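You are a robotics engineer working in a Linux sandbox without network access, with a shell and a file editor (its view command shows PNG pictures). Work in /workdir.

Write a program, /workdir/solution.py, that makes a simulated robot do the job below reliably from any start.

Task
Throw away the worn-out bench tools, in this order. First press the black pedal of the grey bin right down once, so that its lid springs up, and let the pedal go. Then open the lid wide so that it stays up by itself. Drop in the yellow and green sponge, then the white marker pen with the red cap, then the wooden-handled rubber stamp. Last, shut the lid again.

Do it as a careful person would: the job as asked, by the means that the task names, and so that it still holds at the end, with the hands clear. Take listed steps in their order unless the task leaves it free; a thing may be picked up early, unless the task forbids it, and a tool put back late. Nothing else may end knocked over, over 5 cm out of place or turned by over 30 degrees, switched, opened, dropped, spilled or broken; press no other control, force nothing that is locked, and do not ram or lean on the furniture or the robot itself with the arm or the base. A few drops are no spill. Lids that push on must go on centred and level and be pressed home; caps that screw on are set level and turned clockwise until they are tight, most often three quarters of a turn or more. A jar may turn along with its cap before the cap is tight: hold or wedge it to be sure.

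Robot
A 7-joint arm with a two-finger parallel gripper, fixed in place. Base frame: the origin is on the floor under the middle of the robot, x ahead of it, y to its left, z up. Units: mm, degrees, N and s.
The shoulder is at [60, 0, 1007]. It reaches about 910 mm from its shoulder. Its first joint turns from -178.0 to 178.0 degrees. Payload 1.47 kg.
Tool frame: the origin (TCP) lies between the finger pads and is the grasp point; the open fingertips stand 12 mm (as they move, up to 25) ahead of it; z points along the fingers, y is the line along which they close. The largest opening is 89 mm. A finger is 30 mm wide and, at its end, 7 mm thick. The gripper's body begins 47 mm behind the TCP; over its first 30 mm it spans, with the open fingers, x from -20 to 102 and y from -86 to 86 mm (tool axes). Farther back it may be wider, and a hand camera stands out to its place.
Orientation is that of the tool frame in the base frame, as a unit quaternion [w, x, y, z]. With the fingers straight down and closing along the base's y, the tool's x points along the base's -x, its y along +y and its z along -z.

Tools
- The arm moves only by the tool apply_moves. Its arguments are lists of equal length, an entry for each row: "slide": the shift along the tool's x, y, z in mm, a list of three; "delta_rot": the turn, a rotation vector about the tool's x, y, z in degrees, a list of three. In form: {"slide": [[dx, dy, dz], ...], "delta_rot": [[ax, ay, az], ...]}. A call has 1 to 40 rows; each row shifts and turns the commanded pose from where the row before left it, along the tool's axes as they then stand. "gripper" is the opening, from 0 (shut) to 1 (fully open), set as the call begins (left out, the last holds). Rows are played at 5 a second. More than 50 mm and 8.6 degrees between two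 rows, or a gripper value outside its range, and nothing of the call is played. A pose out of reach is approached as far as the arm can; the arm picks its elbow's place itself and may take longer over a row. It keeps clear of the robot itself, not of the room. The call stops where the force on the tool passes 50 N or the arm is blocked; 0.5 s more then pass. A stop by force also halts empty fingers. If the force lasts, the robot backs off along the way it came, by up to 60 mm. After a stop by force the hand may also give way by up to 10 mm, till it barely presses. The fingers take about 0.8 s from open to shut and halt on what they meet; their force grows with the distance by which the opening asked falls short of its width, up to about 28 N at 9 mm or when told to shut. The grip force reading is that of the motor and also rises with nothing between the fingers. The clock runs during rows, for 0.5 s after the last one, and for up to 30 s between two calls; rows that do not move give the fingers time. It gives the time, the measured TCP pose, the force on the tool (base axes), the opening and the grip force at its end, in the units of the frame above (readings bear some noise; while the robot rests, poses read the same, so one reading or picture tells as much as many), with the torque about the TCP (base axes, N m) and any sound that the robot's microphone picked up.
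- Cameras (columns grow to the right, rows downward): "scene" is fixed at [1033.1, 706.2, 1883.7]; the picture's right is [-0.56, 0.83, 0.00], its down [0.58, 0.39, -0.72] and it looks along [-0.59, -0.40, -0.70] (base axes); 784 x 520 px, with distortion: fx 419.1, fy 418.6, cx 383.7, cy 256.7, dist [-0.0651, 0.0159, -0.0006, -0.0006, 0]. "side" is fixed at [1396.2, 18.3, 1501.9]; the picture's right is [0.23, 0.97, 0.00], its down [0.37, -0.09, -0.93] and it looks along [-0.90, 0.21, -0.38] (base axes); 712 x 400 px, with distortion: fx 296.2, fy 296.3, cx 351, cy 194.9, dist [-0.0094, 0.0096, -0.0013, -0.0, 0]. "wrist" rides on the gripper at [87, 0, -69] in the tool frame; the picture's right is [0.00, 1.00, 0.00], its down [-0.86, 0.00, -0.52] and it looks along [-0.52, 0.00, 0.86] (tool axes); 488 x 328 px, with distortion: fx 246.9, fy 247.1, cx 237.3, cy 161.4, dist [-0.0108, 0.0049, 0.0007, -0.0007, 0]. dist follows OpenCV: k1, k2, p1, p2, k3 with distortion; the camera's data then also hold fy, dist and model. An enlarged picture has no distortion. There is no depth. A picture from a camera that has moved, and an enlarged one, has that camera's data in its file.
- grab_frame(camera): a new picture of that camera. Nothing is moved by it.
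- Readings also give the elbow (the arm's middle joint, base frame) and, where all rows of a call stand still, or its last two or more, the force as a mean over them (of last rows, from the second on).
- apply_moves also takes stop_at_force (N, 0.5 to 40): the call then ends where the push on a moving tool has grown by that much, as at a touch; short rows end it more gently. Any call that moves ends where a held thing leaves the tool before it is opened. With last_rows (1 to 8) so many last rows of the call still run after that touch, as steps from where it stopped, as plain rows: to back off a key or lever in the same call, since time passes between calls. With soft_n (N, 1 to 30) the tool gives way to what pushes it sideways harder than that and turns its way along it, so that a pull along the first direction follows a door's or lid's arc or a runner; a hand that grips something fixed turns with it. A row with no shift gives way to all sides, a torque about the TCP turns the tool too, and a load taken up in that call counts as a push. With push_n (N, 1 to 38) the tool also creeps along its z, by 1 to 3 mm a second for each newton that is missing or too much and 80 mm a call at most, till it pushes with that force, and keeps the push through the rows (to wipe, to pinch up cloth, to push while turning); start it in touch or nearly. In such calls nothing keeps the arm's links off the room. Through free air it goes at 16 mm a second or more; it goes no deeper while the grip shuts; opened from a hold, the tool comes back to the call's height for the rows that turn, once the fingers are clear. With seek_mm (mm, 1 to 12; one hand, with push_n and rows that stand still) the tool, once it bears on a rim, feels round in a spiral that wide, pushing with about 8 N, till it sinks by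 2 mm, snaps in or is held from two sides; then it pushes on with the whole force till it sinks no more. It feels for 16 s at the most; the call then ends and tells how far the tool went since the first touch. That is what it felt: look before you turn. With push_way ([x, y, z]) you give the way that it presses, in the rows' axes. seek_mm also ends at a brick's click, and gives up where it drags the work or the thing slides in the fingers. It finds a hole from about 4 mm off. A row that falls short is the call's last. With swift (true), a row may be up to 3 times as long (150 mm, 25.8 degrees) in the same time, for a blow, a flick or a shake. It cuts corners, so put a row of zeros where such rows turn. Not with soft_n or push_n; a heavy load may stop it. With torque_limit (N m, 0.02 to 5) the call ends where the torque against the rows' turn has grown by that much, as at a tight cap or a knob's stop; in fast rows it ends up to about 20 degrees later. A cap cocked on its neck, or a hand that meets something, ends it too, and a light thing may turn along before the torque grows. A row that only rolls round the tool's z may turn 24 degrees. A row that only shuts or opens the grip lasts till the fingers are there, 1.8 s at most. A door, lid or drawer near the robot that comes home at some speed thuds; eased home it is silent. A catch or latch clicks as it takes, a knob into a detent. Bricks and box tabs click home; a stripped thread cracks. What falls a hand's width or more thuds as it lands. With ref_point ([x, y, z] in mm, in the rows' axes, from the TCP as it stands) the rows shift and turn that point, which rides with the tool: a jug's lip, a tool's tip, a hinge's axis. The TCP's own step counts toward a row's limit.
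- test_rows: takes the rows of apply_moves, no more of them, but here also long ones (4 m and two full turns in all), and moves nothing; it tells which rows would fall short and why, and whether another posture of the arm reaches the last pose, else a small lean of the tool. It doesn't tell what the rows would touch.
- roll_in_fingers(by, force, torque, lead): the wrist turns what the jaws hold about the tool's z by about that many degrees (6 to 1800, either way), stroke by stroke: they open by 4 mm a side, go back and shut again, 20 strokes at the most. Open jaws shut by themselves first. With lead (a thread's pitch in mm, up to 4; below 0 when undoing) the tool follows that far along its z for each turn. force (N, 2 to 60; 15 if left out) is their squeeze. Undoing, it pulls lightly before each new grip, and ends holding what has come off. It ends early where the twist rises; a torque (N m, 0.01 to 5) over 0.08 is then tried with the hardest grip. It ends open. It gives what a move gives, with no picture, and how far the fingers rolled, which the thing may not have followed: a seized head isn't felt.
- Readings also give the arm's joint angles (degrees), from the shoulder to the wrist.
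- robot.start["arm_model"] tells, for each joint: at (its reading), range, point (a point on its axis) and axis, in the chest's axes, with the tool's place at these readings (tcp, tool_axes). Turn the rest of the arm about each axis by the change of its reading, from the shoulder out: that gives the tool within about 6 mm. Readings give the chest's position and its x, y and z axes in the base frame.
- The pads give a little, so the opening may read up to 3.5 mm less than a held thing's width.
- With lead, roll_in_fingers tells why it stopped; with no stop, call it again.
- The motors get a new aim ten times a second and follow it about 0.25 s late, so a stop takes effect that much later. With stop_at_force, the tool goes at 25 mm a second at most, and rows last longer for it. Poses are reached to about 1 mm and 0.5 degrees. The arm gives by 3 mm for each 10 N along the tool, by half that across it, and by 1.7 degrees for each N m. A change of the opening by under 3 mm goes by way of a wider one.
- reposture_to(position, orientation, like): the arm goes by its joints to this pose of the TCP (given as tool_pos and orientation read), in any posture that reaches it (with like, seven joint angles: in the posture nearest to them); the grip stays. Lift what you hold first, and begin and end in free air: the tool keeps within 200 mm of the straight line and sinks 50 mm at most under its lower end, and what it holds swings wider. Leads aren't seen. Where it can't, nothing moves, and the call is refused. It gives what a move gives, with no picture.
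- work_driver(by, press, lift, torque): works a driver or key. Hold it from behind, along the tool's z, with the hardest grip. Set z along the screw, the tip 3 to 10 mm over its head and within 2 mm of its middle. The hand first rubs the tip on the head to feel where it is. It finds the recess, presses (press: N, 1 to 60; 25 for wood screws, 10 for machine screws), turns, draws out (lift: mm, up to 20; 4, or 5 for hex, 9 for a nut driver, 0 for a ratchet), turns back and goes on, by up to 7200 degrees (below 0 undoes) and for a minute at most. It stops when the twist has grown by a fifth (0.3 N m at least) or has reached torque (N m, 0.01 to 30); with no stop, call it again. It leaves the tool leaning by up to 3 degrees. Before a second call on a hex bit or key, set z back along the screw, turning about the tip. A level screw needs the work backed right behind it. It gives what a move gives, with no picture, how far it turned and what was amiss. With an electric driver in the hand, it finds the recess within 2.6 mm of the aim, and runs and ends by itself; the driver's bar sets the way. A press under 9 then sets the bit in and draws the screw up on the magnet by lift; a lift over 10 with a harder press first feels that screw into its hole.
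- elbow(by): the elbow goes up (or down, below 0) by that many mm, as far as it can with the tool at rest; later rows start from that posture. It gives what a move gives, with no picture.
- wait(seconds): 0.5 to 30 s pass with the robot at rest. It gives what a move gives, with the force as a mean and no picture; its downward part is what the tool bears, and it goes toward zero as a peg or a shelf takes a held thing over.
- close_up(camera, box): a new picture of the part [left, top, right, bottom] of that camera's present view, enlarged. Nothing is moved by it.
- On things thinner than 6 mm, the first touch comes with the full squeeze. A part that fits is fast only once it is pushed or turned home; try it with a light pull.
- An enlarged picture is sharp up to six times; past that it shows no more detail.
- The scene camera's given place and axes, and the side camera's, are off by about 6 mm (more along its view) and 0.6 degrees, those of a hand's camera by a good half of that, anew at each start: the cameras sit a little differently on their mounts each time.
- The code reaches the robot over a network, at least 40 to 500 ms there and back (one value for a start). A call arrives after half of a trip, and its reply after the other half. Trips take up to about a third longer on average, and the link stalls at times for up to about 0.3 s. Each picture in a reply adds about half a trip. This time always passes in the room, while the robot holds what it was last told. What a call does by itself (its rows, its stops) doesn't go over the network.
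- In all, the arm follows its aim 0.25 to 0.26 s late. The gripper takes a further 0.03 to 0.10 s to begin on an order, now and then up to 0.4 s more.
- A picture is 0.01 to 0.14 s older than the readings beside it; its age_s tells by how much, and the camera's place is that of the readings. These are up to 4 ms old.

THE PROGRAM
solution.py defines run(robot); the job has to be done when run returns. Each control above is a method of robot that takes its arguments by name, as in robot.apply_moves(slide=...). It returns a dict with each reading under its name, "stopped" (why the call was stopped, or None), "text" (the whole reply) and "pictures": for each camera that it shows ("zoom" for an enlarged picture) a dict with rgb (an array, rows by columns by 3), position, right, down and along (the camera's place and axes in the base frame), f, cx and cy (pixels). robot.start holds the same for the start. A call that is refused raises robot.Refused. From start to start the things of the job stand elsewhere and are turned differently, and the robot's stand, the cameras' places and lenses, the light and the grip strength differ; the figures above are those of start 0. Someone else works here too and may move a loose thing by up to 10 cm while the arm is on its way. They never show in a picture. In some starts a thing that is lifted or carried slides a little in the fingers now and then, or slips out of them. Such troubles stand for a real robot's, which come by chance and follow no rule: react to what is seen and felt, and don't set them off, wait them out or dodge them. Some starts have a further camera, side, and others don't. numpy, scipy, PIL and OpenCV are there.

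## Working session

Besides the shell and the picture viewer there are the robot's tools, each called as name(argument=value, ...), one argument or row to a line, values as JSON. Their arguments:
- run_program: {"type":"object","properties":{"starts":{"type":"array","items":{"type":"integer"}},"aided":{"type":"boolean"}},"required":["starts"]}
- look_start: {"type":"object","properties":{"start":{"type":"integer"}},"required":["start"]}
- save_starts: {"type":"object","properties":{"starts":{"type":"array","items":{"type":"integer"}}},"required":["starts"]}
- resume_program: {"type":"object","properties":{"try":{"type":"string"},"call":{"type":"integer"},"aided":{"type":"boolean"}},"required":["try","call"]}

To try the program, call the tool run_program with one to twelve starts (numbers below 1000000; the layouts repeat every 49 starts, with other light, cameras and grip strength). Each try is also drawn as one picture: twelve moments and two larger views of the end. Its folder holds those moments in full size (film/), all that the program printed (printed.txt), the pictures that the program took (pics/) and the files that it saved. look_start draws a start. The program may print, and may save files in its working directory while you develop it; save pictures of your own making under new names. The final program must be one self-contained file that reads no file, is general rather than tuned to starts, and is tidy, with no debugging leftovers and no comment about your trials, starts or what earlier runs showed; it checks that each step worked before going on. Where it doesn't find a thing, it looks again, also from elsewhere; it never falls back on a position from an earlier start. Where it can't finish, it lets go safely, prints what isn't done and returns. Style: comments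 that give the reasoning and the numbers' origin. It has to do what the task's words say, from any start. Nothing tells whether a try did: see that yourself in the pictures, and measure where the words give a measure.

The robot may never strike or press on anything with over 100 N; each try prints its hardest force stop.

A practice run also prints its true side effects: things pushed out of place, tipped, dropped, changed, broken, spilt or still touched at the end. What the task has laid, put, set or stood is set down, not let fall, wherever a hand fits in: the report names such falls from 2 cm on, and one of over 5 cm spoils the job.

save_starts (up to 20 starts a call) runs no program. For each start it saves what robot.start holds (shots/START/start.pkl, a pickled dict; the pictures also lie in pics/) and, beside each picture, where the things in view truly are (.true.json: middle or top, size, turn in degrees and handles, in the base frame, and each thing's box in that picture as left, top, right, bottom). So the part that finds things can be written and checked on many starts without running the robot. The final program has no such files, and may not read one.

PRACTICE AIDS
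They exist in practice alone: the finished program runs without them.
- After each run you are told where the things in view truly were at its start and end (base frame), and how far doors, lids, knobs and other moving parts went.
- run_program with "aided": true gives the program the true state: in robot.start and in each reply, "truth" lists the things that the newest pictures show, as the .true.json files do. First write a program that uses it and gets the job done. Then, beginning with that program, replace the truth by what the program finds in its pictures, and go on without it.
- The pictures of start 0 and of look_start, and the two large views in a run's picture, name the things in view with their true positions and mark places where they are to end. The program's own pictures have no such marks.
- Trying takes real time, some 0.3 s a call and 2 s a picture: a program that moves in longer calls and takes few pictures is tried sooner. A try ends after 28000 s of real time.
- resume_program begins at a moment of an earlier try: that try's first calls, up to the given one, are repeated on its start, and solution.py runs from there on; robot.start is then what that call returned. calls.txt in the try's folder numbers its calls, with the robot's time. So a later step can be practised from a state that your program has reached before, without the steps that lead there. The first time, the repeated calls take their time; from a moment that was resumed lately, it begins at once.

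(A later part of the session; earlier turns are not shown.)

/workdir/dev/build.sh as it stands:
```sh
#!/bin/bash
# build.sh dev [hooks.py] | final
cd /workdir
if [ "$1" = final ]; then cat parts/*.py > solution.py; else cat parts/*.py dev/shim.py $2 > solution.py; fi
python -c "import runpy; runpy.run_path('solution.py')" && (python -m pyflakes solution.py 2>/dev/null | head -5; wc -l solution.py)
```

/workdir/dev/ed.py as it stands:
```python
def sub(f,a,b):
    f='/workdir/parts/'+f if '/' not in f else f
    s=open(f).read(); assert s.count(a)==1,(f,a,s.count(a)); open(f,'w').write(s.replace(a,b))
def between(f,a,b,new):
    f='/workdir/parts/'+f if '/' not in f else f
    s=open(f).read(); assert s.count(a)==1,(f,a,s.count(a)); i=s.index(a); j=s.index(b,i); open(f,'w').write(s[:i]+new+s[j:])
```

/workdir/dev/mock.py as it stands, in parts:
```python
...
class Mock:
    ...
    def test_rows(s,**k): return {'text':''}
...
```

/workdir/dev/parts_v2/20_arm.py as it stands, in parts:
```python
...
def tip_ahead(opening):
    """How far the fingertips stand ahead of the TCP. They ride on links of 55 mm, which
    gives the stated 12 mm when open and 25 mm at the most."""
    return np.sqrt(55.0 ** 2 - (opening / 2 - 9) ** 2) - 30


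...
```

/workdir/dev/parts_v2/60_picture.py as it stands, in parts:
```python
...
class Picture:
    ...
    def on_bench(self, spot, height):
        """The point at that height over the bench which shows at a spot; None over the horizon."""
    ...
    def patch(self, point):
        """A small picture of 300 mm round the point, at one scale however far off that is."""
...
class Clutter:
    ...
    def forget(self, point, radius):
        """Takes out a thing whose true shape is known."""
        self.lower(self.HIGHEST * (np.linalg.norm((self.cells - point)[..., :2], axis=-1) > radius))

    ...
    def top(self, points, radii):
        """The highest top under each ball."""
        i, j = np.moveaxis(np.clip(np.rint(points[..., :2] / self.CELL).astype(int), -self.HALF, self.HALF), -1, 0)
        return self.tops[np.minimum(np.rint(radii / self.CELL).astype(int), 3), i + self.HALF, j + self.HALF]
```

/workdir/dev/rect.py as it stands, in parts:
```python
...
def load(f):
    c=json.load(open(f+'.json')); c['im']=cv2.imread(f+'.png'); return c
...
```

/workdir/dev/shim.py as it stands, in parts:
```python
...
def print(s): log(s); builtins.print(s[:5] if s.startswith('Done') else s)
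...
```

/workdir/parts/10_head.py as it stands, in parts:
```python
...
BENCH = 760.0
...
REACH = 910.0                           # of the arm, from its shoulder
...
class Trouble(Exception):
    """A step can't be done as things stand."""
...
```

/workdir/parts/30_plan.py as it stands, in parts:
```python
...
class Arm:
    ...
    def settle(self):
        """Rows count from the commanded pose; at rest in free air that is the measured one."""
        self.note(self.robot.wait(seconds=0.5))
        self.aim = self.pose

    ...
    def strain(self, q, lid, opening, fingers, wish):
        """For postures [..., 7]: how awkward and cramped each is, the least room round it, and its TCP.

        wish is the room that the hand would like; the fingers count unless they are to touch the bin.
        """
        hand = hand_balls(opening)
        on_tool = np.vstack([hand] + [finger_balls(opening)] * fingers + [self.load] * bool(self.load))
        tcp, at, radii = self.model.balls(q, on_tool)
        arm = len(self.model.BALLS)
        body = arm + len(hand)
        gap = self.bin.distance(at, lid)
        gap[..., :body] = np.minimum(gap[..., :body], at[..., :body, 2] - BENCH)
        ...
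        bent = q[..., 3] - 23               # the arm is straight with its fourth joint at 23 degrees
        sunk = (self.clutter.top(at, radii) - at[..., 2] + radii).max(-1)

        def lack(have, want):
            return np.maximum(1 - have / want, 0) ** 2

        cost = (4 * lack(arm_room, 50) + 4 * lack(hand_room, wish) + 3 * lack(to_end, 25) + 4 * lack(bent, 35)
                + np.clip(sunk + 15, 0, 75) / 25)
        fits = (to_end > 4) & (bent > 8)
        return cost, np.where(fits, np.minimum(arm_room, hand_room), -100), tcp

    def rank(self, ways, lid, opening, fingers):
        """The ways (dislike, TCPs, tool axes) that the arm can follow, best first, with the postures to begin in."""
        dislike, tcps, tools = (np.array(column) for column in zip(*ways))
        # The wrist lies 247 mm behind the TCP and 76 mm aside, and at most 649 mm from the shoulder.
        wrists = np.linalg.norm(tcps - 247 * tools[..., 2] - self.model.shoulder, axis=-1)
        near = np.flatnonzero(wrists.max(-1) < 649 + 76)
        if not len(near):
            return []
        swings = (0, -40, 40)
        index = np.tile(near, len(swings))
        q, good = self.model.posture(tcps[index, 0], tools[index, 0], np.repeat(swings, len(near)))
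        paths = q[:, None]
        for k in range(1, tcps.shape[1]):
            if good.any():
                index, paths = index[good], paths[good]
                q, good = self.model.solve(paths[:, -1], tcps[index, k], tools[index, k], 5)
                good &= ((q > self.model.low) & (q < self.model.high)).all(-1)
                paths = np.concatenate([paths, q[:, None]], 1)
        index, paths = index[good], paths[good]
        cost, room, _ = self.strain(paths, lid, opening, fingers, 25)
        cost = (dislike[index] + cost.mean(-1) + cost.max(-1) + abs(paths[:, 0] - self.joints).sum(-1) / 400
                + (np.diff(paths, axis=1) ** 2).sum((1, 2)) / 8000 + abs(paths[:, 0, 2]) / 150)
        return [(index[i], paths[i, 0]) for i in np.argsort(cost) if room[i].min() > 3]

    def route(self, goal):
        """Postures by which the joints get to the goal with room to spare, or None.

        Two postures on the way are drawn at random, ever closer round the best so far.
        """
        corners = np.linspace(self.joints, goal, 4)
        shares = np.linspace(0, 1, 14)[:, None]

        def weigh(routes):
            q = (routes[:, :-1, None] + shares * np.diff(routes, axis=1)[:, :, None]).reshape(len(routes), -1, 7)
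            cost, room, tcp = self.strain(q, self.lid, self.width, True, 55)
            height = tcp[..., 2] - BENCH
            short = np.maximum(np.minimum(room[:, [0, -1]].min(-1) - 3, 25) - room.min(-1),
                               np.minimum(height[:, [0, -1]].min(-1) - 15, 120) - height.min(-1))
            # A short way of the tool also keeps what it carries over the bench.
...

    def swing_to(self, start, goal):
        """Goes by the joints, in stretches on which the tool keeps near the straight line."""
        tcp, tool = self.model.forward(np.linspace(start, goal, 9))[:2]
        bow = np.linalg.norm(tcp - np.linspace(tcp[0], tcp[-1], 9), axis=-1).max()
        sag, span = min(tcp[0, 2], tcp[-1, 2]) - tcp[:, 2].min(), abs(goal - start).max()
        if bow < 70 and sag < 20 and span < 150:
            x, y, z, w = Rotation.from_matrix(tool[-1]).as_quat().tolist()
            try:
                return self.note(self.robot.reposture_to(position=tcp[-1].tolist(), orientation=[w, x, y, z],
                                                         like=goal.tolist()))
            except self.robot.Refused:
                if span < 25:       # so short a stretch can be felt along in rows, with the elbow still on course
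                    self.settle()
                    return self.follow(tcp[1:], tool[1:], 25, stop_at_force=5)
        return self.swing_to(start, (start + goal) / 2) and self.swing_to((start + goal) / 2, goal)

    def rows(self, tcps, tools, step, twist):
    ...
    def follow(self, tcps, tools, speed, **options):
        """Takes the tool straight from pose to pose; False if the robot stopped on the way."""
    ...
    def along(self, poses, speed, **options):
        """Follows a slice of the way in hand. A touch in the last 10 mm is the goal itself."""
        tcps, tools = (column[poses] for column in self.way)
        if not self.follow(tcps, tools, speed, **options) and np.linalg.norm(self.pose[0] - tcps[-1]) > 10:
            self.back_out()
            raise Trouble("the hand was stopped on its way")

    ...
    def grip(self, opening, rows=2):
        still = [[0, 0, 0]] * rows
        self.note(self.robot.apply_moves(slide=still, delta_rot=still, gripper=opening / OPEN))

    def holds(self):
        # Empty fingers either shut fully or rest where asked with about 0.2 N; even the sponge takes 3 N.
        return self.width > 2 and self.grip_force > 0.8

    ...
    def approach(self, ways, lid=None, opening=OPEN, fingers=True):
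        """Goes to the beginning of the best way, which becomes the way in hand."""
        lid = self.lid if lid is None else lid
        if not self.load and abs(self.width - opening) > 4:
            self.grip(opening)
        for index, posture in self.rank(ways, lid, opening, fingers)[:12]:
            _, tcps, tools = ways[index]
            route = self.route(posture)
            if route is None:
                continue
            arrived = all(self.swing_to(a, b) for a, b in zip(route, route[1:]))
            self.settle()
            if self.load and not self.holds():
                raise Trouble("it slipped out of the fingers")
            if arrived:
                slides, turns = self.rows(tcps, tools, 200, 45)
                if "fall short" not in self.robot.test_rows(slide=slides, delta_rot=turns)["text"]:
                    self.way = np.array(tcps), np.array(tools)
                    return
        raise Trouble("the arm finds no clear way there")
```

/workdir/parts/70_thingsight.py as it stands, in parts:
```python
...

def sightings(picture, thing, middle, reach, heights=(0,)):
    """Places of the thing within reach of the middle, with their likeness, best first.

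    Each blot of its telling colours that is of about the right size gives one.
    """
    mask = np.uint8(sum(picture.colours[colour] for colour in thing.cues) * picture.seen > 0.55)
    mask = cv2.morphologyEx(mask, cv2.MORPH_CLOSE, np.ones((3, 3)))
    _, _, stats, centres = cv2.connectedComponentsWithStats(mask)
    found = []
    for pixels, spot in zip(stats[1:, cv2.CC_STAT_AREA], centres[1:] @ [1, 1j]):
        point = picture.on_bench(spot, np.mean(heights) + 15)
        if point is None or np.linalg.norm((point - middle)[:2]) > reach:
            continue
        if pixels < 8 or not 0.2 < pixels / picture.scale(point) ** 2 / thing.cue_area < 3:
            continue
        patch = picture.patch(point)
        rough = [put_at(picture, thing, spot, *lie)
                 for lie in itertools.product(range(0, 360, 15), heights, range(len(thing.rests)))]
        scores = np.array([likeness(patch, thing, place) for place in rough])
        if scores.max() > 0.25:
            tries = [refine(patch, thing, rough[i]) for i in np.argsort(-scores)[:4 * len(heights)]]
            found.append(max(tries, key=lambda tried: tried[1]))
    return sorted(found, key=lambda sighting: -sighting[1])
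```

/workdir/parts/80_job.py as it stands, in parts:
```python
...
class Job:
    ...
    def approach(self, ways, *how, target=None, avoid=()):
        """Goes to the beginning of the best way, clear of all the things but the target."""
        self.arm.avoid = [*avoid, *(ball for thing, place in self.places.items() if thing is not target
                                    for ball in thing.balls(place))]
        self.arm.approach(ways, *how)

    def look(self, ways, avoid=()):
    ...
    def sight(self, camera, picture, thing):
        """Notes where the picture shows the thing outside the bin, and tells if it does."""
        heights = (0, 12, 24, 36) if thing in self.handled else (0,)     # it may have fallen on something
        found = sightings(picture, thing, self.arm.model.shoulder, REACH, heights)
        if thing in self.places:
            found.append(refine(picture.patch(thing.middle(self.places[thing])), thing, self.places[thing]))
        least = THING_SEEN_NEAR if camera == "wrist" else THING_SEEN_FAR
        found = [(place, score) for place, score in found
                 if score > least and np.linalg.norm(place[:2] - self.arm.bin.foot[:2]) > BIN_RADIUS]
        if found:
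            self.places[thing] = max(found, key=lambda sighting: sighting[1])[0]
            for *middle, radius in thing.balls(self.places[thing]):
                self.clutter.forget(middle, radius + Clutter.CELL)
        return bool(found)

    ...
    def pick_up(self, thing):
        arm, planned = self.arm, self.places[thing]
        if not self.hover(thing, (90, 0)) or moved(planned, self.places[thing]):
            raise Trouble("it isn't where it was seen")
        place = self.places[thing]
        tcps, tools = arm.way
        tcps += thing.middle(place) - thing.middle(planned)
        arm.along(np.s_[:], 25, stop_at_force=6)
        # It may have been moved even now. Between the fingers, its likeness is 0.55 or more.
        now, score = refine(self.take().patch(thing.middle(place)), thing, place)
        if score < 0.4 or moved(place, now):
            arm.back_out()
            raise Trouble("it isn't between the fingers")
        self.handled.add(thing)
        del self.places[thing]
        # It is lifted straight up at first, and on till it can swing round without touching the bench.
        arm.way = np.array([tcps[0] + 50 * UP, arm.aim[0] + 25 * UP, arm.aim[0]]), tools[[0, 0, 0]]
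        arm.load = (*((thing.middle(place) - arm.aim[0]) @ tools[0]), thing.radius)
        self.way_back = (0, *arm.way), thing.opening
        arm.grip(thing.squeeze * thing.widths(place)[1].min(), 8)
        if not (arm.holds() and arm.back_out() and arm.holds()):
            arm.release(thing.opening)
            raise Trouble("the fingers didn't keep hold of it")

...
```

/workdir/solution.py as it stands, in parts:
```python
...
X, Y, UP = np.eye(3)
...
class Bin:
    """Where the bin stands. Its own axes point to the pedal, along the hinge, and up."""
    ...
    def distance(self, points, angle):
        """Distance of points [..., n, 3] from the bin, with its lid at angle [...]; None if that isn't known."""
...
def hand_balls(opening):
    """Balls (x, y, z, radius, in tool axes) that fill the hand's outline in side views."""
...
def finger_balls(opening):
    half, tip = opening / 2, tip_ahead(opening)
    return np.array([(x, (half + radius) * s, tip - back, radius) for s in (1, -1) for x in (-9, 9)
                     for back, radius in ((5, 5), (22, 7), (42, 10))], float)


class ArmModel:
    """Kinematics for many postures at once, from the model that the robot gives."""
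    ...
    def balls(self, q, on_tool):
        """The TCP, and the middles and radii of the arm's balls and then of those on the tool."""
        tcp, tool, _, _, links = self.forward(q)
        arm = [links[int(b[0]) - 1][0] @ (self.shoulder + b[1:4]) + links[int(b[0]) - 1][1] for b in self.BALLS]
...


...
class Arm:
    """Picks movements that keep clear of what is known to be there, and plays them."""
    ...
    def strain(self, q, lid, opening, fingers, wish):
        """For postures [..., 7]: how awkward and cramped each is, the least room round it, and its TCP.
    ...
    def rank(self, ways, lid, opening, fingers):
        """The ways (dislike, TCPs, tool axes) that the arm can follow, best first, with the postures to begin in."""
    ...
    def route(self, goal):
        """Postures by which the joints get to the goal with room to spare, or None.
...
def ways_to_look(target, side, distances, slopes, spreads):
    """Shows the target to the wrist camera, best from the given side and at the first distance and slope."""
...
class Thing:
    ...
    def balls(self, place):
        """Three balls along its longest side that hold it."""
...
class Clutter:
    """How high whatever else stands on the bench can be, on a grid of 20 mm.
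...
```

View /workdir/dev/m.png

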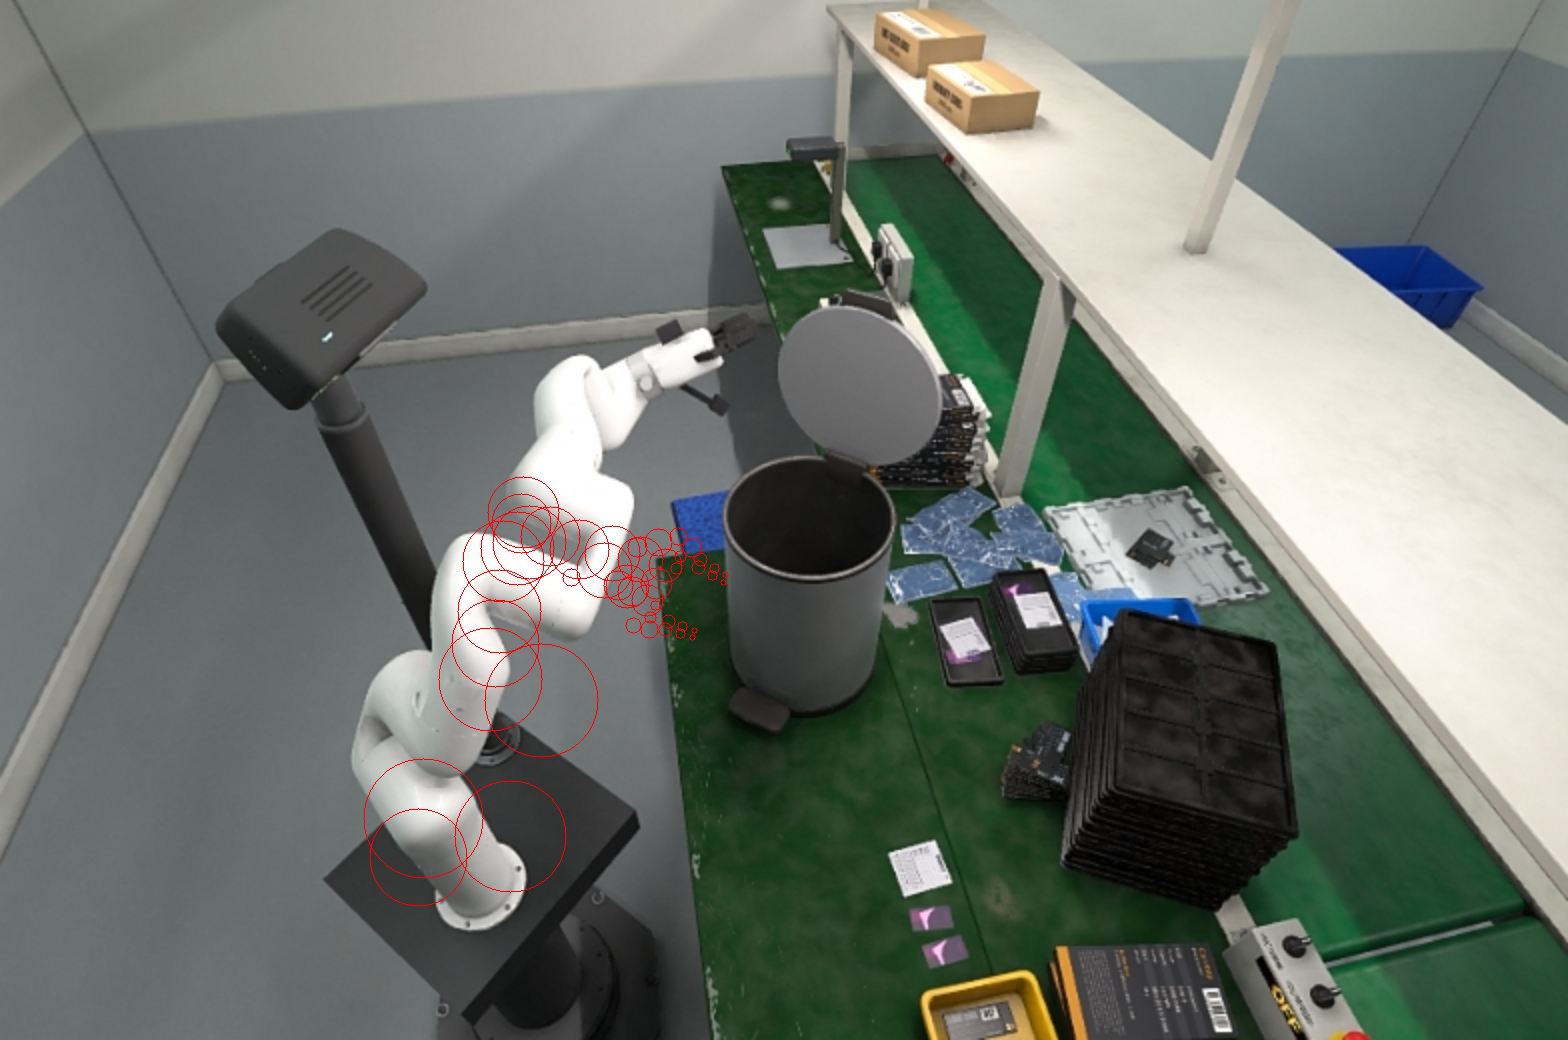

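```bash
cd /workdir; cat > dev/tmp.py <<'E'
import runpy,pickle,numpy as np,cv2,glob
np.set_printoptions(precision=0,suppress=True,linewidth=200)
S=runpy.run_path('solution.py'); globals().update(S)
st=pickle.load(open(sorted(glob.glob('shots/*/start.pkl'))[0],'rb')); m=ArmModel(st)
f=lambda l: np.array(l)+.5*np.sign(l)
q0,q1=f([-17,51,139,141,-94,99,11]),f([-15,44,132,141,-92,104,5])
true=Bin(220.3,584.3,275.7); false=Bin(*(true.place+true.axes@[-4.1,-29.7,0]))
for s in np.arange(0,4.1,.25):
    tcp,at,r=m.balls(q0+s*(q1-q0),np.vstack([hand_balls(89),finger_balls(89)]))
    a,b=true.distance(at,0)-r,false.distance(at,0)-r
    print(s,tcp,'true %.0f'%a.min(),a.argmin(),at[a.argmin()],'believed %.0f'%b.min(),b.argmin())
E
python dev/tmp.py; grep "STOP" runs/019_start3066/printed.txt
```

```text
0.0 [ 168.  417. 1130.] true 52 43 [ 151.  416. 1082.] believed 33 43
0.25 [ 174.  415. 1118.] true 42 37 [ 189.  441. 1159.] believed 41 37
0.5 [ 180.  413. 1107.] true 29 37 [ 194.  440. 1147.] believed 28 37
0.75 [ 187.  410. 1096.] true 17 37 [ 200.  439. 1135.] believed 17 37
1.0 [ 193.  406. 1087.] true 6 37 [ 206.  437. 1124.] believed 6 37
1.25 [ 201.  401. 1078.] true -3 37 [ 213.  435. 1114.] believed 1 37
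1.5 [ 208.  396. 1071.] true 1 38 [ 205.  428. 1113.] believed 5 38
1.75 [ 216.  390. 1064.] true 4 39 [ 194.  422. 1114.] believed 7 39
2.0 [ 223.  384. 1059.] true 6 39 [ 201.  419. 1106.] believed 10 39
2.25 [ 231.  377. 1054.] true 7 25 [ 196.  418. 1122.] believed 9 25
2.5 [ 238.  370. 1051.] true 7 25 [ 202.  416. 1114.] believed 11 26
2.75 [ 246.  363. 1049.] true 10 25 [ 209.  413. 1108.] believed 11 26
3.0 [ 253.  355. 1048.] true 10 26 [ 195.  414. 1111.] believed 13 26
3.25 [ 260.  347. 1047.] true 13 26 [ 202.  411. 1105.] believed 17 26
3.5 [ 267.  338. 1048.] true 18 26 [ 209.  407. 1100.] believed 22 26
3.75 [ 273.  330. 1050.] true 24 26 [ 216.  403. 1096.] believed 28 26
4.0 [ 279.  321. 1053.] true 30 26 [ 224.  399. 1093.] believed 34 26
STOP look_at_lid 412.1 the force on the tool passed its limit at 50 N (th
STOP look_at_lid 415.1 the force on the tool passed its limit at 55 N (th
```

```bash
cd /workdir; cat >> dev/tmp.py <<'E'
print(m.low,m.high)
E
python dev/tmp.py | tail -1; cat dev/mock.py; tail -3 dev/mock_a.txt
```

```text
[-175. -116. -175.   -3. -175.  -95. -175.] [175. 118. 175. 181. 175. 178. 175.]
import sys,json,glob,pickle,time,io,contextlib,numpy as np
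src=''.join(open(f).read() for f in sorted(glob.glob('parts/[1-5]*.py')))+open('dev/aided_job.py').read()
open('dev/aided_full.py','w').write(src); sys.path.insert(0,'dev')
from aided_full import *
import aided_full as S
class Mock:
    quiet=True
    class Refused(Exception): pass
    def __init__(s,n):
        st=pickle.load(open(f'shots/{n}/start.pkl','rb')); st['pictures']={}
        st['truth']=[t for f in glob.glob(f'shots/{n}/pics/*.true.json') for t in json.load(open(f))['things']]
        s.start=st; s.m=ArmModel(st); s.q=np.array(st['joint angles']); s.w=89; s.n=0
    def rep(s):
        p,R=s.m.forward(s.q)[:2]; x,y,z,w=Rotation.from_matrix(R).as_quat()
        return {'tool_pos':p,'orientation':[w,x,y,z],'joint angles':s.q,'grip_width':s.w,'contact_force':[0,0,0],'stopped':None,'text':'','time':0}
    def wait(s,**k): return s.rep()
    def grab_frame(s,**k): return {}
    def test_rows(s,**k): return {'text':''}
    def reposture_to(s,position,orientation,like): s.q=np.array(like); s.n+=1; return s.rep()
    def apply_moves(s,slide,delta_rot,gripper=None,**k):
        if gripper is not None: s.w=max(gripper*89,20)
        p,R=s.m.forward(s.q)[:2]
        for a,d in zip(slide,delta_rot):
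            assert np.linalg.norm(a)<50 and np.linalg.norm(d)<8.6
            p=p+R@a; R=R@Rotation.from_rotvec(d,degrees=True).as_matrix()
            s.q=s.m.solve(s.q[None],p[None],R[None],2)[0][0]
        return s.rep()
orig=Arm.rank; LOG=[]
def rank(self,ways,lid,opening,fingers):
    t=time.time(); r=orig(self,ways,lid,opening,fingers); t=time.time()-t
    if r:
        i,q=r[0]; Q=[q]
        for p,R in list(zip(*ways[i][1:]))[1:]: Q.append(self.model.solve(Q[-1][None],p[None],R[None],5)[0][0])
        c,room,_=self.strain(np.array(Q),lid,opening,fingers,25)
        if self.robot.tag in('press','open','shut') or c.max()>.8 or len(r)<6: LOG.append(f'{self.robot.tag}:n{len(r)} d{ways[i][0]:.1f} c{c.max():.1f} r{room.min():.0f} dq{np.abs(np.diff(Q+[Q[-1]],axis=0)).max():.0f}'+(f' t{t:.0f}' if t>2 else ''))
    return r
Arm.rank=rank
if __name__=='__main__':
  for n in eval(sys.argv[1]):
    LOG.clear(); m=Mock(n); t=time.time(); err=''
    with contextlib.redirect_stdout(io.StringIO()) as o:
        try: run(m)
        except Trouble as e: err='FAIL '+str(e)
    print(n,f'{time.time()-t:.0f}s',m.n,' | '.join(LOG),err,'TROUBLE' if 'TROUBLE' in o.getvalue() else '',flush=True)
30 10s 32 press:n144 d1.3 c0.0 r24 dq14 | open:n162 d0.2 c0.0 r41 dq12 | shut:n268 d0.6 c0.3 r20 dq15  
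32 13s 37 press:n215 d1.4 c0.0 r23 dq14 | open:n148 d0.2 c0.0 r41 dq13 | shut:n280 d0.8 c0.9 r13 dq11  
34 11s 33 press:n205 d1.3 c0.0 r24 dq13 | open:n167 d0.2 c0.0 r41 dq13 | shut:n322 d0.3 c0.0 r23 dq19  
```

```bash
cd /workdir; cat > dev/tmp.py <<'E'
import runpy,pickle,numpy as np,cv2,glob,types
np.set_printoptions(precision=0,suppress=True,linewidth=200)
S=runpy.run_path('solution.py'); globals().update(S)
st=pickle.load(open(sorted(glob.glob('shots/*/start.pkl'))[0],'rb'))
arm=Arm(types.SimpleNamespace(start=st),Clutter())
f=lambda l: np.array(l)+.5*np.sign(l)
q0=f([-17,51,139,141,-94,99,11])
true=Bin(220.3,584.3,275.7); b=arm.bin=Bin(*(true.place+true.axes@[-4.1,-29.7,0])); arm.lid=None; arm.joints=q0
print('start',arm.strain(q0,None,89,True,55))
ways=ways_to_look(b.mouth + 70 * UP - 60 * b.front, b.front,(400, 340, 290), (40, 30, 50, 60), range(-50, 51, 25))
for i,q in arm.rank(ways,None,89,True)[:3]:
  for k in range(4):
    r=arm.route(q)
    if r is None: print(q,None); continue
    Q=np.concatenate([np.linspace(a,c,14) for a,c in zip(r,r[1:])]); F=np.concatenate([np.linspace(a,c,100) for a,c in zip(r,r[1:])])
    print(q,r[1],'room',arm.strain(Q,None,89,True,55)[1][[0,-1]],'min %.0f fine %.0f'%(arm.strain(Q,None,89,True,55)[1].min(),arm.strain(F,None,89,True,55)[1].min()))
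E
python dev/tmp.py
```

```text
start (np.float64(0.6296255733747264), array(33.), array([ 168.,  417., 1130.]))
[ 63. -48.   6. 130.  23.  31.  15.] [-59.  13.  86. 122.  90. 123. -16.] room [33. 57.] min 29 fine 16
[ 63. -48.   6. 130.  23.  31.  15.] [-19.  49. 122. 105. -58. 125.  47.] room [33. 57.] min 30 fine 29
[ 63. -48.   6. 130.  23.  31.  15.] None
[ 63. -48.   6. 130.  23.  31.  15.] None
[ 89. -49. -10. 131. -14.  30.  42.] [-34.  60. 134. 104. -44. 112. -22.] room [33. 75.] min 33 fine 32
[ 89. -49. -10. 131. -14.  30.  42.] [-17.  17. 114. 146. -42. 133.  70.] room [33. 75.] min 27 fine 22
[ 89. -49. -10. 131. -14.  30.  42.] [-27.  46. 131. 151. -70. 141.   2.] room [33. 75.] min 33 fine 33
[ 89. -49. -10. 131. -14.  30.  42.] [-10.  23. 121. 136. -62. 147.   5.] room [33. 75.] min 30 fine 30
[ 41. -44.   5. 127.  68.  55. -70.] [-46.  35. 133.  97. -36.  98. -48.] room [ 33. 107.] min 33 fine 33
[ 41. -44.   5. 127.  68.  55. -70.] [-34.  73. 137. 110. -14. 118.   9.] room [ 33. 107.] min 33 fine 33
[ 41. -44.   5. 127.  68.  55. -70.] [-28.  71. 124.  93. -38. 118.   2.] room [ 33. 107.] min 33 fine 32
[ 41. -44.   5. 127.  68.  55. -70.] [-27. -21.  22. 135.  79. 120.  -8.] room [ 33. 107.] min 25 fine 6
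```

```bash
cd /workdir; cp -r parts dev/parts_v3; cd dev; cat ed.py; python - <<'E'
from ed import *
import glob
P=lambda n: glob.glob(f'/workdir/parts/{n}_*.py')[0]
import inspect; print(inspect.getsource(sub))
E
```

```text
def sub(f,a,b):
    f='/workdir/parts/'+f if '/' not in f else f
    s=open(f).read(); assert s.count(a)==1,(f,a,s.count(a)); open(f,'w').write(s.replace(a,b))
def between(f,a,b,new):
    f='/workdir/parts/'+f if '/' not in f else f
    s=open(f).read(); assert s.count(a)==1,(f,a,s.count(a)); i=s.index(a); j=s.index(b,i); open(f,'w').write(s[:i]+new+s[j:])
def sub(f,a,b):
    f='/workdir/parts/'+f if '/' not in f else f
    s=open(f).read(); assert s.count(a)==1,(f,a,s.count(a)); open(f,'w').write(s.replace(a,b))
```

```bash
cd /workdir/dev; python - <<'E'
from ed import *
f='30_plan.py'
sub(f,'''        """For postures [..., 7]: how awkward and cramped each is, the least room round it, and its TCP.

''','''        """For postures [..., 7]: how awkward and cramped each is, the least room round it, how many
        degrees its joints have to spare, and its TCP.

''')
sub(f,'''        fits = (to_end > 4) & (bent > 8)
        return cost, np.where(fits, np.minimum(arm_room, hand_room), -100), tcp
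''','''        return cost, np.minimum(arm_room, hand_room), np.minimum(to_end - 4, bent - 8), tcp
''')
sub(f,"cost, room, _ = self.strain(paths","cost, room, spare, _ = self.strain(paths")
sub(f,"if room[i].min() > 3]","if room[i].min() > 3 and spare[i].min() > 0]")
between(f,"        corners = np.linspace(self.joints, goal, 4)\n","    def swing_to",'''        def shortfall(have, want, slack):
            """How far a measure falls short. Toward an end, nearly what that end itself has will do."""
            ends = np.minimum(have[:, [0, -1]] - slack, want)
            return (np.linspace(*ends.T, have.shape[1], axis=-1) - have).max(-1)

        def weigh(routes, step):
            stretches = np.diff(routes, axis=1)
            shares = np.linspace(0, 1, int(abs(stretches).max() / step) + 2)[:, None]
            q = (routes[:, :-1, None] + shares * stretches[:, :, None]).reshape(len(routes), -1, 7)
            cost, room, spare, tcp = self.strain(q, self.lid, self.width, True, 55)
            short = np.maximum.reduce([shortfall(room, 25, 3), shortfall(spare, 0, 1),
                                       shortfall(tcp[..., 2] - BENCH, 120, 15)])
            # A short way of the tool also keeps what it carries over the bench.
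            length = np.linalg.norm(np.diff(tcp, axis=1), axis=-1).sum(-1) / (200 if self.load else 600)
            effort = np.linalg.norm(stretches, axis=-1).sum(-1) / 150
            extra = cost.max(-1) - cost[:, [0, -1]].max(-1)
            return 2 * cost.mean(-1) + extra + length + effort + np.maximum(short, 0), short <= 0, extra

        # The last check is in steps of 2 degrees, about 30 mm of the hand's way: too short for
        # an edge to be met between two postures that each have 25 mm of room.
        corners = np.linspace(self.joints, goal, 4)
        _, clear, extra = weigh(corners[None], 2)
        if clear[0] and extra[0] < 0.1:
            return corners[[0, -1]]
        for spread in (35, 25, 25, 15, 15, 8, 8, 4):
            routes = np.repeat(corners[None], 70, 0)
            routes[1:, 1:3] += self.random.normal(0, 0.7 * spread, (69, 1, 7))
            routes[1:, 1:3] += self.random.normal(0, 0.4 * spread, (69, 2, 7))
            cost, clear, _ = weigh(routes, max(spread / 4, 2))
            corners = routes[cost.argmin()]
        return corners if clear[cost.argmin()] else None

''')
between(f,'''        """Goes to the beginning of the best way, which becomes the way in hand."""''','''        raise Trouble("the arm finds no clear way there")''','''        """Goes to the beginning of the best way, which becomes the way in hand; False if it is stopped."""
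        lid = self.lid if lid is None else lid
        if not self.load and abs(self.width - opening) > 4:
            self.grip(opening)
        for index, posture in self.rank(ways, lid, opening, fingers)[:12]:
            _, tcps, tools = ways[index]
            route = self.route(posture)
            if route is None:
                continue
            arrived = all(self.swing_to(a, b) for a, b in zip(route, route[1:]))
            self.settle()
            if self.load and not self.holds():
                raise Trouble("it slipped out of the fingers")
            self.way = np.array(tcps), np.array(tools)
            slides, turns = self.rows(tcps, tools, 200, 45)
            if not arrived or "fall short" not in self.robot.test_rows(slide=slides, delta_rot=turns)["text"]:
                return arrived
''')
sub('80_job.py','''        self.arm.approach(ways, *how)
''','''        if not self.arm.approach(ways, *how):
            self.bin_known = False      # it may be what the arm met
            raise Trouble("the arm was stopped on its way")
''')
# heights only where something stands
f='70_thingsight.py'
sub(f,"def sightings(picture, thing, middle, reach, heights=(0,)):","def sightings(picture, thing, middle, reach, heights_at):")
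sub(f,"    Each blot of its telling colours that is of about the right size gives one.\n","    Each blot of its telling colours that is of about the right size gives one. heights_at tells\n    for a point how high over the bench the thing may lie there.\n")
sub(f,"point = picture.on_bench(spot, np.mean(heights) + 15)","point = picture.on_bench(spot, 20)")
sub(f,"        patch = picture.patch(point)\n","        patch, heights = picture.patch(point), heights_at(point)\n")
f='80_job.py'
sub(f,'''        heights = (0, 12, 24, 36) if thing in self.handled else (0,)     # it may have fallen on something
        found = sightings(picture, thing, self.arm.model.shoulder, REACH, heights)
''','''        def heights_at(point):      # after a slip it may lie on whatever else is there
            return (0, 12, 24, 36) if thing in self.handled and self.clutter.top(point, Clutter.CELL) else (0,)

        found = sightings(picture, thing, self.arm.model.shoulder, REACH, heights_at)
''')
sub(f,'''            for *middle, radius in thing.balls(self.places[thing]):
                self.clutter.forget(middle, radius + Clutter.CELL)
''','''            if thing not in self.handled:
                for *middle, radius in thing.balls(self.places[thing]):
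                    self.clutter.forget(middle, radius + Clutter.CELL)
''')
sub(f,'''        arm.along(np.s_[:], 25, stop_at_force=6)
        # It may have''','''        arm.along(np.s_[:], 25, stop_at_force=6)
        if not np.allclose(arm.aim[0], tcps[-1]):       # the fingertips have touched, and go on as they shut
            arm.follow([arm.aim[0] - (tip_ahead(20) - tip_ahead(thing.opening) + 2) * tools[0][:, 2]], tools[:1], 25)
        # It may have''')
E
cd ..; dev/build.sh final; sed -i 's/strain(q0,None,89,True,55))/strain(q0,None,89,True,55))/' dev/tmp.py; time OMP_NUM_THREADS=1 python dev/tmp.py
```

```text
1383 solution.py
start (np.float64(0.6296255733747264), np.float64(33.37909958738478), np.float64(31.5), array([ 168.,  417., 1130.]))
[ 63. -48.   6. 130.  23.  31.  15.] [-68.  23. 126.  89.  96. 145. -17.] room [33. 57.] min 29 fine 29
[ 63. -48.   6. 130.  23.  31.  15.] [-15.  52. 121. 104. -59. 123.  41.] room [33. 57.] min 31 fine 31
[ 63. -48.   6. 130.  23.  31.  15.] None
[ 63. -48.   6. 130.  23.  31.  15.] [-47.  27. 134. 160. -65. 120.  25.] room [33. 57.] min 30 fine 30
[ 89. -49. -10. 131. -14.  30.  42.] [-37.  59. 134. 107. -45. 100. -21.] room [33. 75.] min 33 fine 33
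[ 89. -49. -10. 131. -14.  30.  42.] None
[ 89. -49. -10. 131. -14.  30.  42.] [-18.  39. 130. 144. -55. 141.  44.] room [33. 75.] min 31 fine 31
[ 89. -49. -10. 131. -14.  30.  42.] [-41.  21. 138. 105. -69. 133. -39.] room [33. 75.] min 32 fine 29
[ 41. -44.   5. 127.  68.  55. -70.] [-40.  37. 134.  96. -34. 104. -57.] room [ 33. 107.] min 33 fine 33
[ 41. -44.   5. 127.  68.  55. -70.] [-30.  44. 139. 103. -30. 123. -14.] room [ 33. 107.] min 33 fine 33
[ 41. -44.   5. 127.  68.  55. -70.] [-25.  75. 123.  95. -39. 115.  -2.] room [ 33. 107.] min 33 fine 32
[ 41. -44.   5. 127.  68.  55. -70.] None
real	0m23.993s
user	0m21.645s
sys	0m2.311s
```

```bash
cd /workdir; dev/build.sh dev; grep -c "_shift" solution.py; python -c "print([4900+49*i+l for i,l in enumerate((28,2,22,5,9,13,16,19,25,31,33,35))])"
```

```text
1445 solution.py
0
[4928, 4951, 5020, 5052, 5105, 5158, 5210, 5262, 5317, 5372, 5423, 5474]
```

run_program(
  starts=[4928,4951,5020,5052,5105,5158,5210,5262,5317,5372,5423,5474],
)

```text
start 4928: the program ran to its end; ended at 356 s after 165 calls; force stops 0; side effects: none; picture: runs/020_start4928/film.png
truly, at the start (base frame, mm): pedal middle [235.0, 436.0, 799.0], turned to -0.0 degrees (shut 0.0, open 6.0); pedal bin lid middle [221.0, 584.0, 1123.0], turned to -0.0 degrees (shut 0.0, open 94.0); sponge middle [482.0, 315.0, 776.0]; marker pen middle [290.0, 290.0, 769.0], turned -45.0 degrees; rubber stamp middle [621.0, 447.0, 799.0], turned -64.0 degrees
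truly, at the end (base frame, mm): pedal middle [235.0, 436.0, 799.0], turned to -0.0 degrees (shut 0.0, open 6.0); pedal bin lid middle [221.0, 585.0, 1123.0], turned to -0.0 degrees (shut 0.0, open 94.0); sponge middle [223.0, 569.0, 800.0]; marker pen middle [270.0, 658.0, 794.0], turned 145.0 degrees; rubber stamp middle [217.0, 568.0, 855.0], turned -28.0 degrees
truly, parts that move: pedal turns from 0 (shut) to 6 (open) degrees: -0 at the start, -0 to 6.5 on the way, -0 at the end; pedal bin lid turns from 0 (shut) to 94 (open) degrees: -0 at the start, -0 to 94 on the way, -0 at the end
TROUBLE pick_up_marker it isn't between the fingers
Done:
t 355.0 refused 0 press:click press:thud

start 4951: the program ran to its end; ended at 306 s after 152 calls; force stops 0; side effects: none; picture: runs/020_start4951/film.png
truly, at the start (base frame, mm): pedal middle [561.0, 57.0, 799.0], turned to -0.0 degrees (shut 0.0, open 6.0); pedal bin lid middle [633.0, 187.0, 1123.0], turned to -0.0 degrees (shut 0.0, open 94.0); sponge middle [828.0, -206.0, 776.0]; marker pen middle [510.0, -200.0, 769.0], turned -90.0 degrees; rubber stamp middle [667.0, -425.0, 799.0], turned 19.0 degrees
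truly, at the end (base frame, mm): pedal middle [561.0, 57.0, 799.0], turned to -0.0 degrees (shut 0.0, open 6.0); pedal bin lid middle [634.0, 187.0, 1123.0], turned to -0.0 degrees (shut 0.0, open 94.0); sponge middle [677.0, 127.0, 815.0]; marker pen middle [626.0, 183.0, 792.0], turned -160.0 degrees; rubber stamp middle [585.0, 229.0, 800.0], turned 35.0 degrees
truly, parts that move: pedal turns from 0 (shut) to 6 (open) degrees: -0 at the start, -0 to 6.5 on the way, -0 at the end; pedal bin lid turns from 0 (shut) to 94 (open) degrees: -0 at the start, -0 to 94 on the way, -0 at the end
Done:
t 305.3 refused 0 press:click press:thud

start 5020: the program ran to its end; ended at 307 s after 162 calls; force stops 0; side effects: none; picture: runs/020_start5020/film.png
truly, at the start (base frame, mm): pedal middle [458.0, 479.0, 799.0], turned to -0.0 degrees (shut 0.0, open 6.0); pedal bin lid middle [352.0, 584.0, 1123.0], turned to -0.0 degrees (shut 0.0, open 94.0); sponge middle [231.0, 69.0, 776.0]; marker pen middle [260.0, 250.0, 769.0], turned -90.0 degrees; rubber stamp middle [392.0, 94.0, 799.0], turned -137.0 degrees
truly, at the end (base frame, mm): pedal middle [458.0, 480.0, 799.0], turned to -0.0 degrees (shut 0.0, open 6.0); pedal bin lid middle [352.0, 584.0, 1123.0], turned to -0.0 degrees (shut 0.0, open 94.0); sponge middle [367.0, 642.0, 800.0]; marker pen middle [408.0, 528.0, 792.0], turned 51.0 degrees; rubber stamp middle [288.0, 533.0, 800.0], turned -92.0 degrees
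truly, parts that move: pedal turns from 0 (shut) to 6 (open) degrees: -0 at the start, -0 to 6.5 on the way, -0 at the end; pedal bin lid turns from 0 (shut) to 94 (open) degrees: -0 at the start, -0 to 94 on the way, -0 at the end
TROUBLE pick_up_marker it isn't between the fingers
Done:
t 306.0 refused 0 press:click

start 5052: the program ran to its end; ended at 317 s after 156 calls; force stops 0; side effects: none; picture: runs/020_start5052/film.png
truly, at the start (base frame, mm): pedal middle [452.0, 387.0, 799.0], turned to -0.0 degrees (shut 0.0, open 6.0); pedal bin lid middle [476.0, 534.0, 1123.0], turned to -0.0 degrees (shut 0.0, open 94.0); sponge middle [382.0, 108.0, 776.0]; marker pen middle [260.0, 350.0, 769.0], turned -90.0 degrees; rubber stamp middle [577.0, 306.0, 799.0], turned -103.0 degrees
truly, at the end (base frame, mm): pedal middle [452.0, 387.0, 799.0], turned to -0.0 degrees (shut 0.0, open 6.0); pedal bin lid middle [476.0, 534.0, 1123.0], turned to -0.0 degrees (shut 0.0, open 94.0); sponge middle [476.0, 527.0, 800.0]; marker pen middle [437.0, 572.0, 814.0], turned -76.0 degrees; rubber stamp middle [396.0, 533.0, 800.0], turned -121.0 degrees
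truly, parts that move: pedal turns from 0 (shut) to 6 (open) degrees: -0 at the start, -0 to 6.5 on the way, -0 at the end; pedal bin lid turns from 0 (shut) to 94 (open) degrees: -0 at the start, -0 to 94 on the way, -0 at the end
Done:
t 316.3 refused 0 press:click press:thud

start 5105: the program ran to its end; ended at 278 s after 148 calls; force stops 0; side effects: none; picture: runs/020_start5105/film.png
truly, at the start (base frame, mm): pedal middle [512.0, -192.0, 799.0], turned to -0.0 degrees (shut 0.0, open 6.0); pedal bin lid middle [610.0, -79.0, 1123.0], turned to -0.0 degrees (shut 0.0, open 94.0); sponge middle [364.0, -305.0, 776.0]; marker pen middle [255.0, -255.0, 769.0], turned -135.0 degrees; rubber stamp middle [347.0, -646.0, 799.0], turned -54.0 degrees
truly, at the end (base frame, mm): pedal middle [513.0, -192.0, 799.0], turned to -0.0 degrees (shut 0.0, open 6.0); pedal bin lid middle [610.0, -79.0, 1123.0], turned to -0.0 degrees (shut 0.0, open 94.0); sponge middle [616.0, -75.0, 800.0]; marker pen middle [651.0, -80.0, 823.0], turned 104.0 degrees; rubber stamp middle [546.0, -133.0, 806.0], turned -89.0 degrees
truly, parts that move: pedal turns from 0 (shut) to 6 (open) degrees: -0 at the start, -0 to 6.5 on the way, -0 at the end; pedal bin lid turns from 0 (shut) to 94 (open) degrees: -0 at the start, -0 to 94 on the way, -0 at the end
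Done:
t 276.9 refused 0 press:click

start 5158: the program ran to its end; ended at 267 s after 154 calls; force stops 0; side effects: none; picture: runs/020_start5158/film.png
truly, at the start (base frame, mm): pedal middle [795.0, 15.0, 799.0], turned to -0.0 degrees (shut 0.0, open 6.0); pedal bin lid middle [720.0, 143.0, 1123.0], turned to -0.0 degrees (shut 0.0, open 94.0); sponge middle [269.0, -173.0, 776.0]; marker pen middle [361.0, -78.0, 769.0], turned -135.0 degrees; rubber stamp middle [471.0, -253.0, 799.0], turned 35.0 degrees
truly, at the end (base frame, mm): pedal middle [795.0, 15.0, 799.0], turned to -0.0 degrees (shut 0.0, open 6.0); pedal bin lid middle [720.0, 143.0, 1123.0], turned to -0.0 degrees (shut 0.0, open 94.0); sponge middle [716.0, 127.0, 800.0]; marker pen middle [784.0, 165.0, 792.0], turned 128.0 degrees; rubber stamp middle [635.0, 127.0, 834.0], turned -47.0 degrees
truly, parts that move: pedal turns from 0 (shut) to 6 (open) degrees: -0 at the start, -0 to 6.5 on the way, -0 at the end; pedal bin lid turns from 0 (shut) to 94 (open) degrees: -0 at the start, -0 to 94 on the way, -0 at the end
Done:
t 266.8 refused 0 press:click

start 5210: the program ran to its end; ended at 268 s after 151 calls; force stops 0; side effects: none; picture: runs/020_start5210/film.png
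truly, at the start (base frame, mm): pedal middle [433.0, 59.0, 799.0], turned to -0.0 degrees (shut 0.0, open 6.0); pedal bin lid middle [566.0, -8.0, 1123.0], turned to -0.0 degrees (shut 0.0, open 94.0); sponge middle [227.0, -373.0, 776.0]; marker pen middle [290.0, -219.0, 769.0], turned -135.0 degrees; rubber stamp middle [570.0, -334.0, 799.0], turned 99.0 degrees; pedal bin middle [567.0, -8.0, 932.0], turned -117.0 degrees
truly, at the end (base frame, mm): pedal middle [433.0, 59.0, 799.0], turned to -0.0 degrees (shut 0.0, open 6.0); pedal bin lid middle [566.0, -8.0, 1123.0], turned to -0.0 degrees (shut 0.0, open 94.0); sponge middle [576.0, -14.0, 800.0]; marker pen middle [590.0, 37.0, 817.0], turned -102.0 degrees; rubber stamp middle [547.0, -13.0, 855.0], turned 128.0 degrees
truly, parts that move: pedal turns from 0 (shut) to 6 (open) degrees: -0 at the start, -0 to 6.5 on the way, -0 at the end; pedal bin lid turns from 0 (shut) to 94 (open) degrees: -0 at the start, -0 to 94 on the way, -0 at the end
Done:
t 267.5 refused 0 press:click press:thud shut_:thud

start 5262: the program ran to its end; ended at 261 s after 149 calls; force stops 0; side effects: none; picture: runs/020_start5262/film.png
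truly, at the start (base frame, mm): pedal middle [386.0, -481.0, 799.0], turned to -0.0 degrees (shut 0.0, open 6.0); pedal bin lid middle [507.0, -394.0, 1123.0], turned to -0.0 degrees (shut 0.0, open 94.0); sponge middle [100.0, -657.0, 776.0]; marker pen middle [219.0, -502.0, 769.0], turned -135.0 degrees; rubber stamp middle [334.0, -588.0, 799.0], turned 131.0 degrees
truly, at the end (base frame, mm): pedal middle [386.0, -481.0, 799.0], turned to -0.0 degrees (shut 0.0, open 6.0); pedal bin lid middle [507.0, -394.0, 1123.0], turned to -0.0 degrees (shut 0.0, open 94.0); sponge middle [524.0, -414.0, 800.0]; marker pen middle [475.0, -392.0, 820.0], turned -177.0 degrees; rubber stamp middle [449.0, -339.0, 800.0], turned -7.0 degrees
truly, parts that move: pedal turns from 0 (shut) to 6 (open) degrees: -0 at the start, -0 to 6.5 on the way, -0 at the end; pedal bin lid turns from 0 (shut) to 94 (open) degrees: -0 at the start, -0 to 94 on the way, -0 at the end
Done:
t 260.6 refused 0 press:click press:thud

start 5317: the program ran to its end; ended at 280 s after 152 calls; force stops 0; side effects: none; picture: runs/020_start5317/film.png
truly, at the start (base frame, mm): pedal middle [291.0, 451.0, 799.0], turned to -0.0 degrees (shut 0.0, open 6.0); pedal bin lid middle [435.0, 488.0, 1123.0], turned to -0.0 degrees (shut 0.0, open 94.0); sponge middle [287.0, 269.0, 776.0]; marker pen middle [310.0, 100.0, 769.0], turned -90.0 degrees; rubber stamp middle [489.0, -22.0, 799.0], turned 105.0 degrees
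truly, at the end (base frame, mm): pedal middle [291.0, 451.0, 799.0], turned to -0.0 degrees (shut 0.0, open 6.0); pedal bin lid middle [435.0, 488.0, 1123.0], turned to -0.0 degrees (shut 0.0, open 94.0); sponge middle [429.0, 490.0, 800.0]; marker pen middle [417.0, 410.0, 794.0], turned -8.0 degrees; rubber stamp middle [364.0, 546.0, 823.0], turned -123.0 degrees
truly, parts that move: pedal turns from 0 (shut) to 6 (open) degrees: -0 at the start, -0 to 6.5 on the way, -0 at the end; pedal bin lid turns from 0 (shut) to 94 (open) degrees: -0 at the start, -0 to 94 on the way, -0 at the end
Done:
t 280.0 refused 0 press:click

start 5372: the program ran to its end; ended at 293 s after 154 calls; force stops 0; side effects: none; picture: runs/020_start5372/film.png
truly, at the start (base frame, mm): pedal middle [169.0, 515.0, 799.0], turned to -0.0 degrees (shut 0.0, open 6.0); pedal bin lid middle [315.0, 546.0, 1123.0], turned to -0.0 degrees (shut 0.0, open 94.0); sponge middle [329.0, 86.0, 776.0]; marker pen middle [260.0, 250.0, 769.0], turned -90.0 degrees; rubber stamp middle [422.0, 317.0, 799.0], turned -120.0 degrees
truly, at the end (base frame, mm): pedal middle [169.0, 515.0, 799.0], turned to -0.0 degrees (shut 0.0, open 6.0); pedal bin lid middle [315.0, 546.0, 1123.0], turned to -0.0 degrees (shut 0.0, open 94.0); sponge middle [308.0, 547.0, 800.0]; marker pen middle [315.0, 561.0, 825.0], turned 69.0 degrees; rubber stamp middle [338.0, 460.0, 833.0], turned -39.0 degrees
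truly, parts that move: pedal turns from 0 (shut) to 6 (open) degrees: -0 at the start, -0 to 6.5 on the way, -0 at the end; pedal bin lid turns from 0 (shut) to 94 (open) degrees: -0 at the start, -0 to 94 on the way, -0 at the end
Done:
t 292.1 refused 0 press:click

start 5423: the program ran to its end; ended at 286 s after 148 calls; force stops 0; side effects: none; picture: runs/020_start5423/film.png
truly, at the start (base frame, mm): pedal middle [309.0, -389.0, 799.0], turned to -0.0 degrees (shut 0.0, open 6.0); pedal bin lid middle [444.0, -452.0, 1123.0], turned to -0.0 degrees (shut 0.0, open 94.0); sponge middle [76.0, -442.0, 776.0]; marker pen middle [50.0, -360.0, 769.0], turned -180.0 degrees; rubber stamp middle [72.0, -626.0, 799.0], turned 108.0 degrees
truly, at the end (base frame, mm): pedal middle [309.0, -389.0, 799.0], turned to -0.0 degrees (shut 0.0, open 6.0); pedal bin lid middle [444.0, -452.0, 1123.0], turned to -0.0 degrees (shut 0.0, open 94.0); sponge middle [440.0, -451.0, 800.0]; marker pen middle [456.0, -468.0, 825.0], turned 133.0 degrees; rubber stamp middle [373.0, -419.0, 807.0], turned 9.0 degrees
truly, parts that move: pedal turns from 0 (shut) to 6 (open) degrees: -0 at the start, -0 to 6.5 on the way, -0 at the end; pedal bin lid turns from 0 (shut) to 94 (open) degrees: -0 at the start, -0 to 94 on the way, -0 at the end
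Done:
t 285.6 refused 1 press:click

start 5474: the program ran to its end; ended at 312 s after 177 calls; force stops 0; side effects: none; picture: runs/020_start5474/film.png
truly, at the start (base frame, mm): pedal middle [355.0, 368.0, 799.0], turned to -0.0 degrees (shut 0.0, open 6.0); pedal bin lid middle [295.0, 505.0, 1123.0], turned to -0.0 degrees (shut 0.0, open 94.0); sponge middle [636.0, 270.0, 776.0]; marker pen middle [502.0, 148.0, 769.0], turned -45.0 degrees; rubber stamp middle [729.0, 142.0, 799.0], turned 134.0 degrees
truly, at the end (base frame, mm): pedal middle [355.0, 368.0, 799.0], turned to -0.0 degrees (shut 0.0, open 6.0); pedal bin lid middle [295.0, 505.0, 1123.0], turned to -0.0 degrees (shut 0.0, open 94.0); sponge middle [309.0, 500.0, 800.0]; marker pen middle [330.0, 489.0, 825.0], turned -36.0 degrees; rubber stamp middle [231.0, 488.0, 806.0], turned -151.0 degrees
truly, parts that move: pedal turns from 0 (shut) to 6 (open) degrees: -0 at the start, -0 to 6.5 on the way, -0 at the end; pedal bin lid turns from 0 (shut) to 94 (open) degrees: -0 at the start, -0 to 94 on the way, -0 at the end
STOP pick_up_rubber 206.6 stopped in row 9: the held thing left the tool; th
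TROUBLE pick_up_rubber the fingers didn't keep hold of it
Done:
t 311.5 refused 2 press:click press:thud
```

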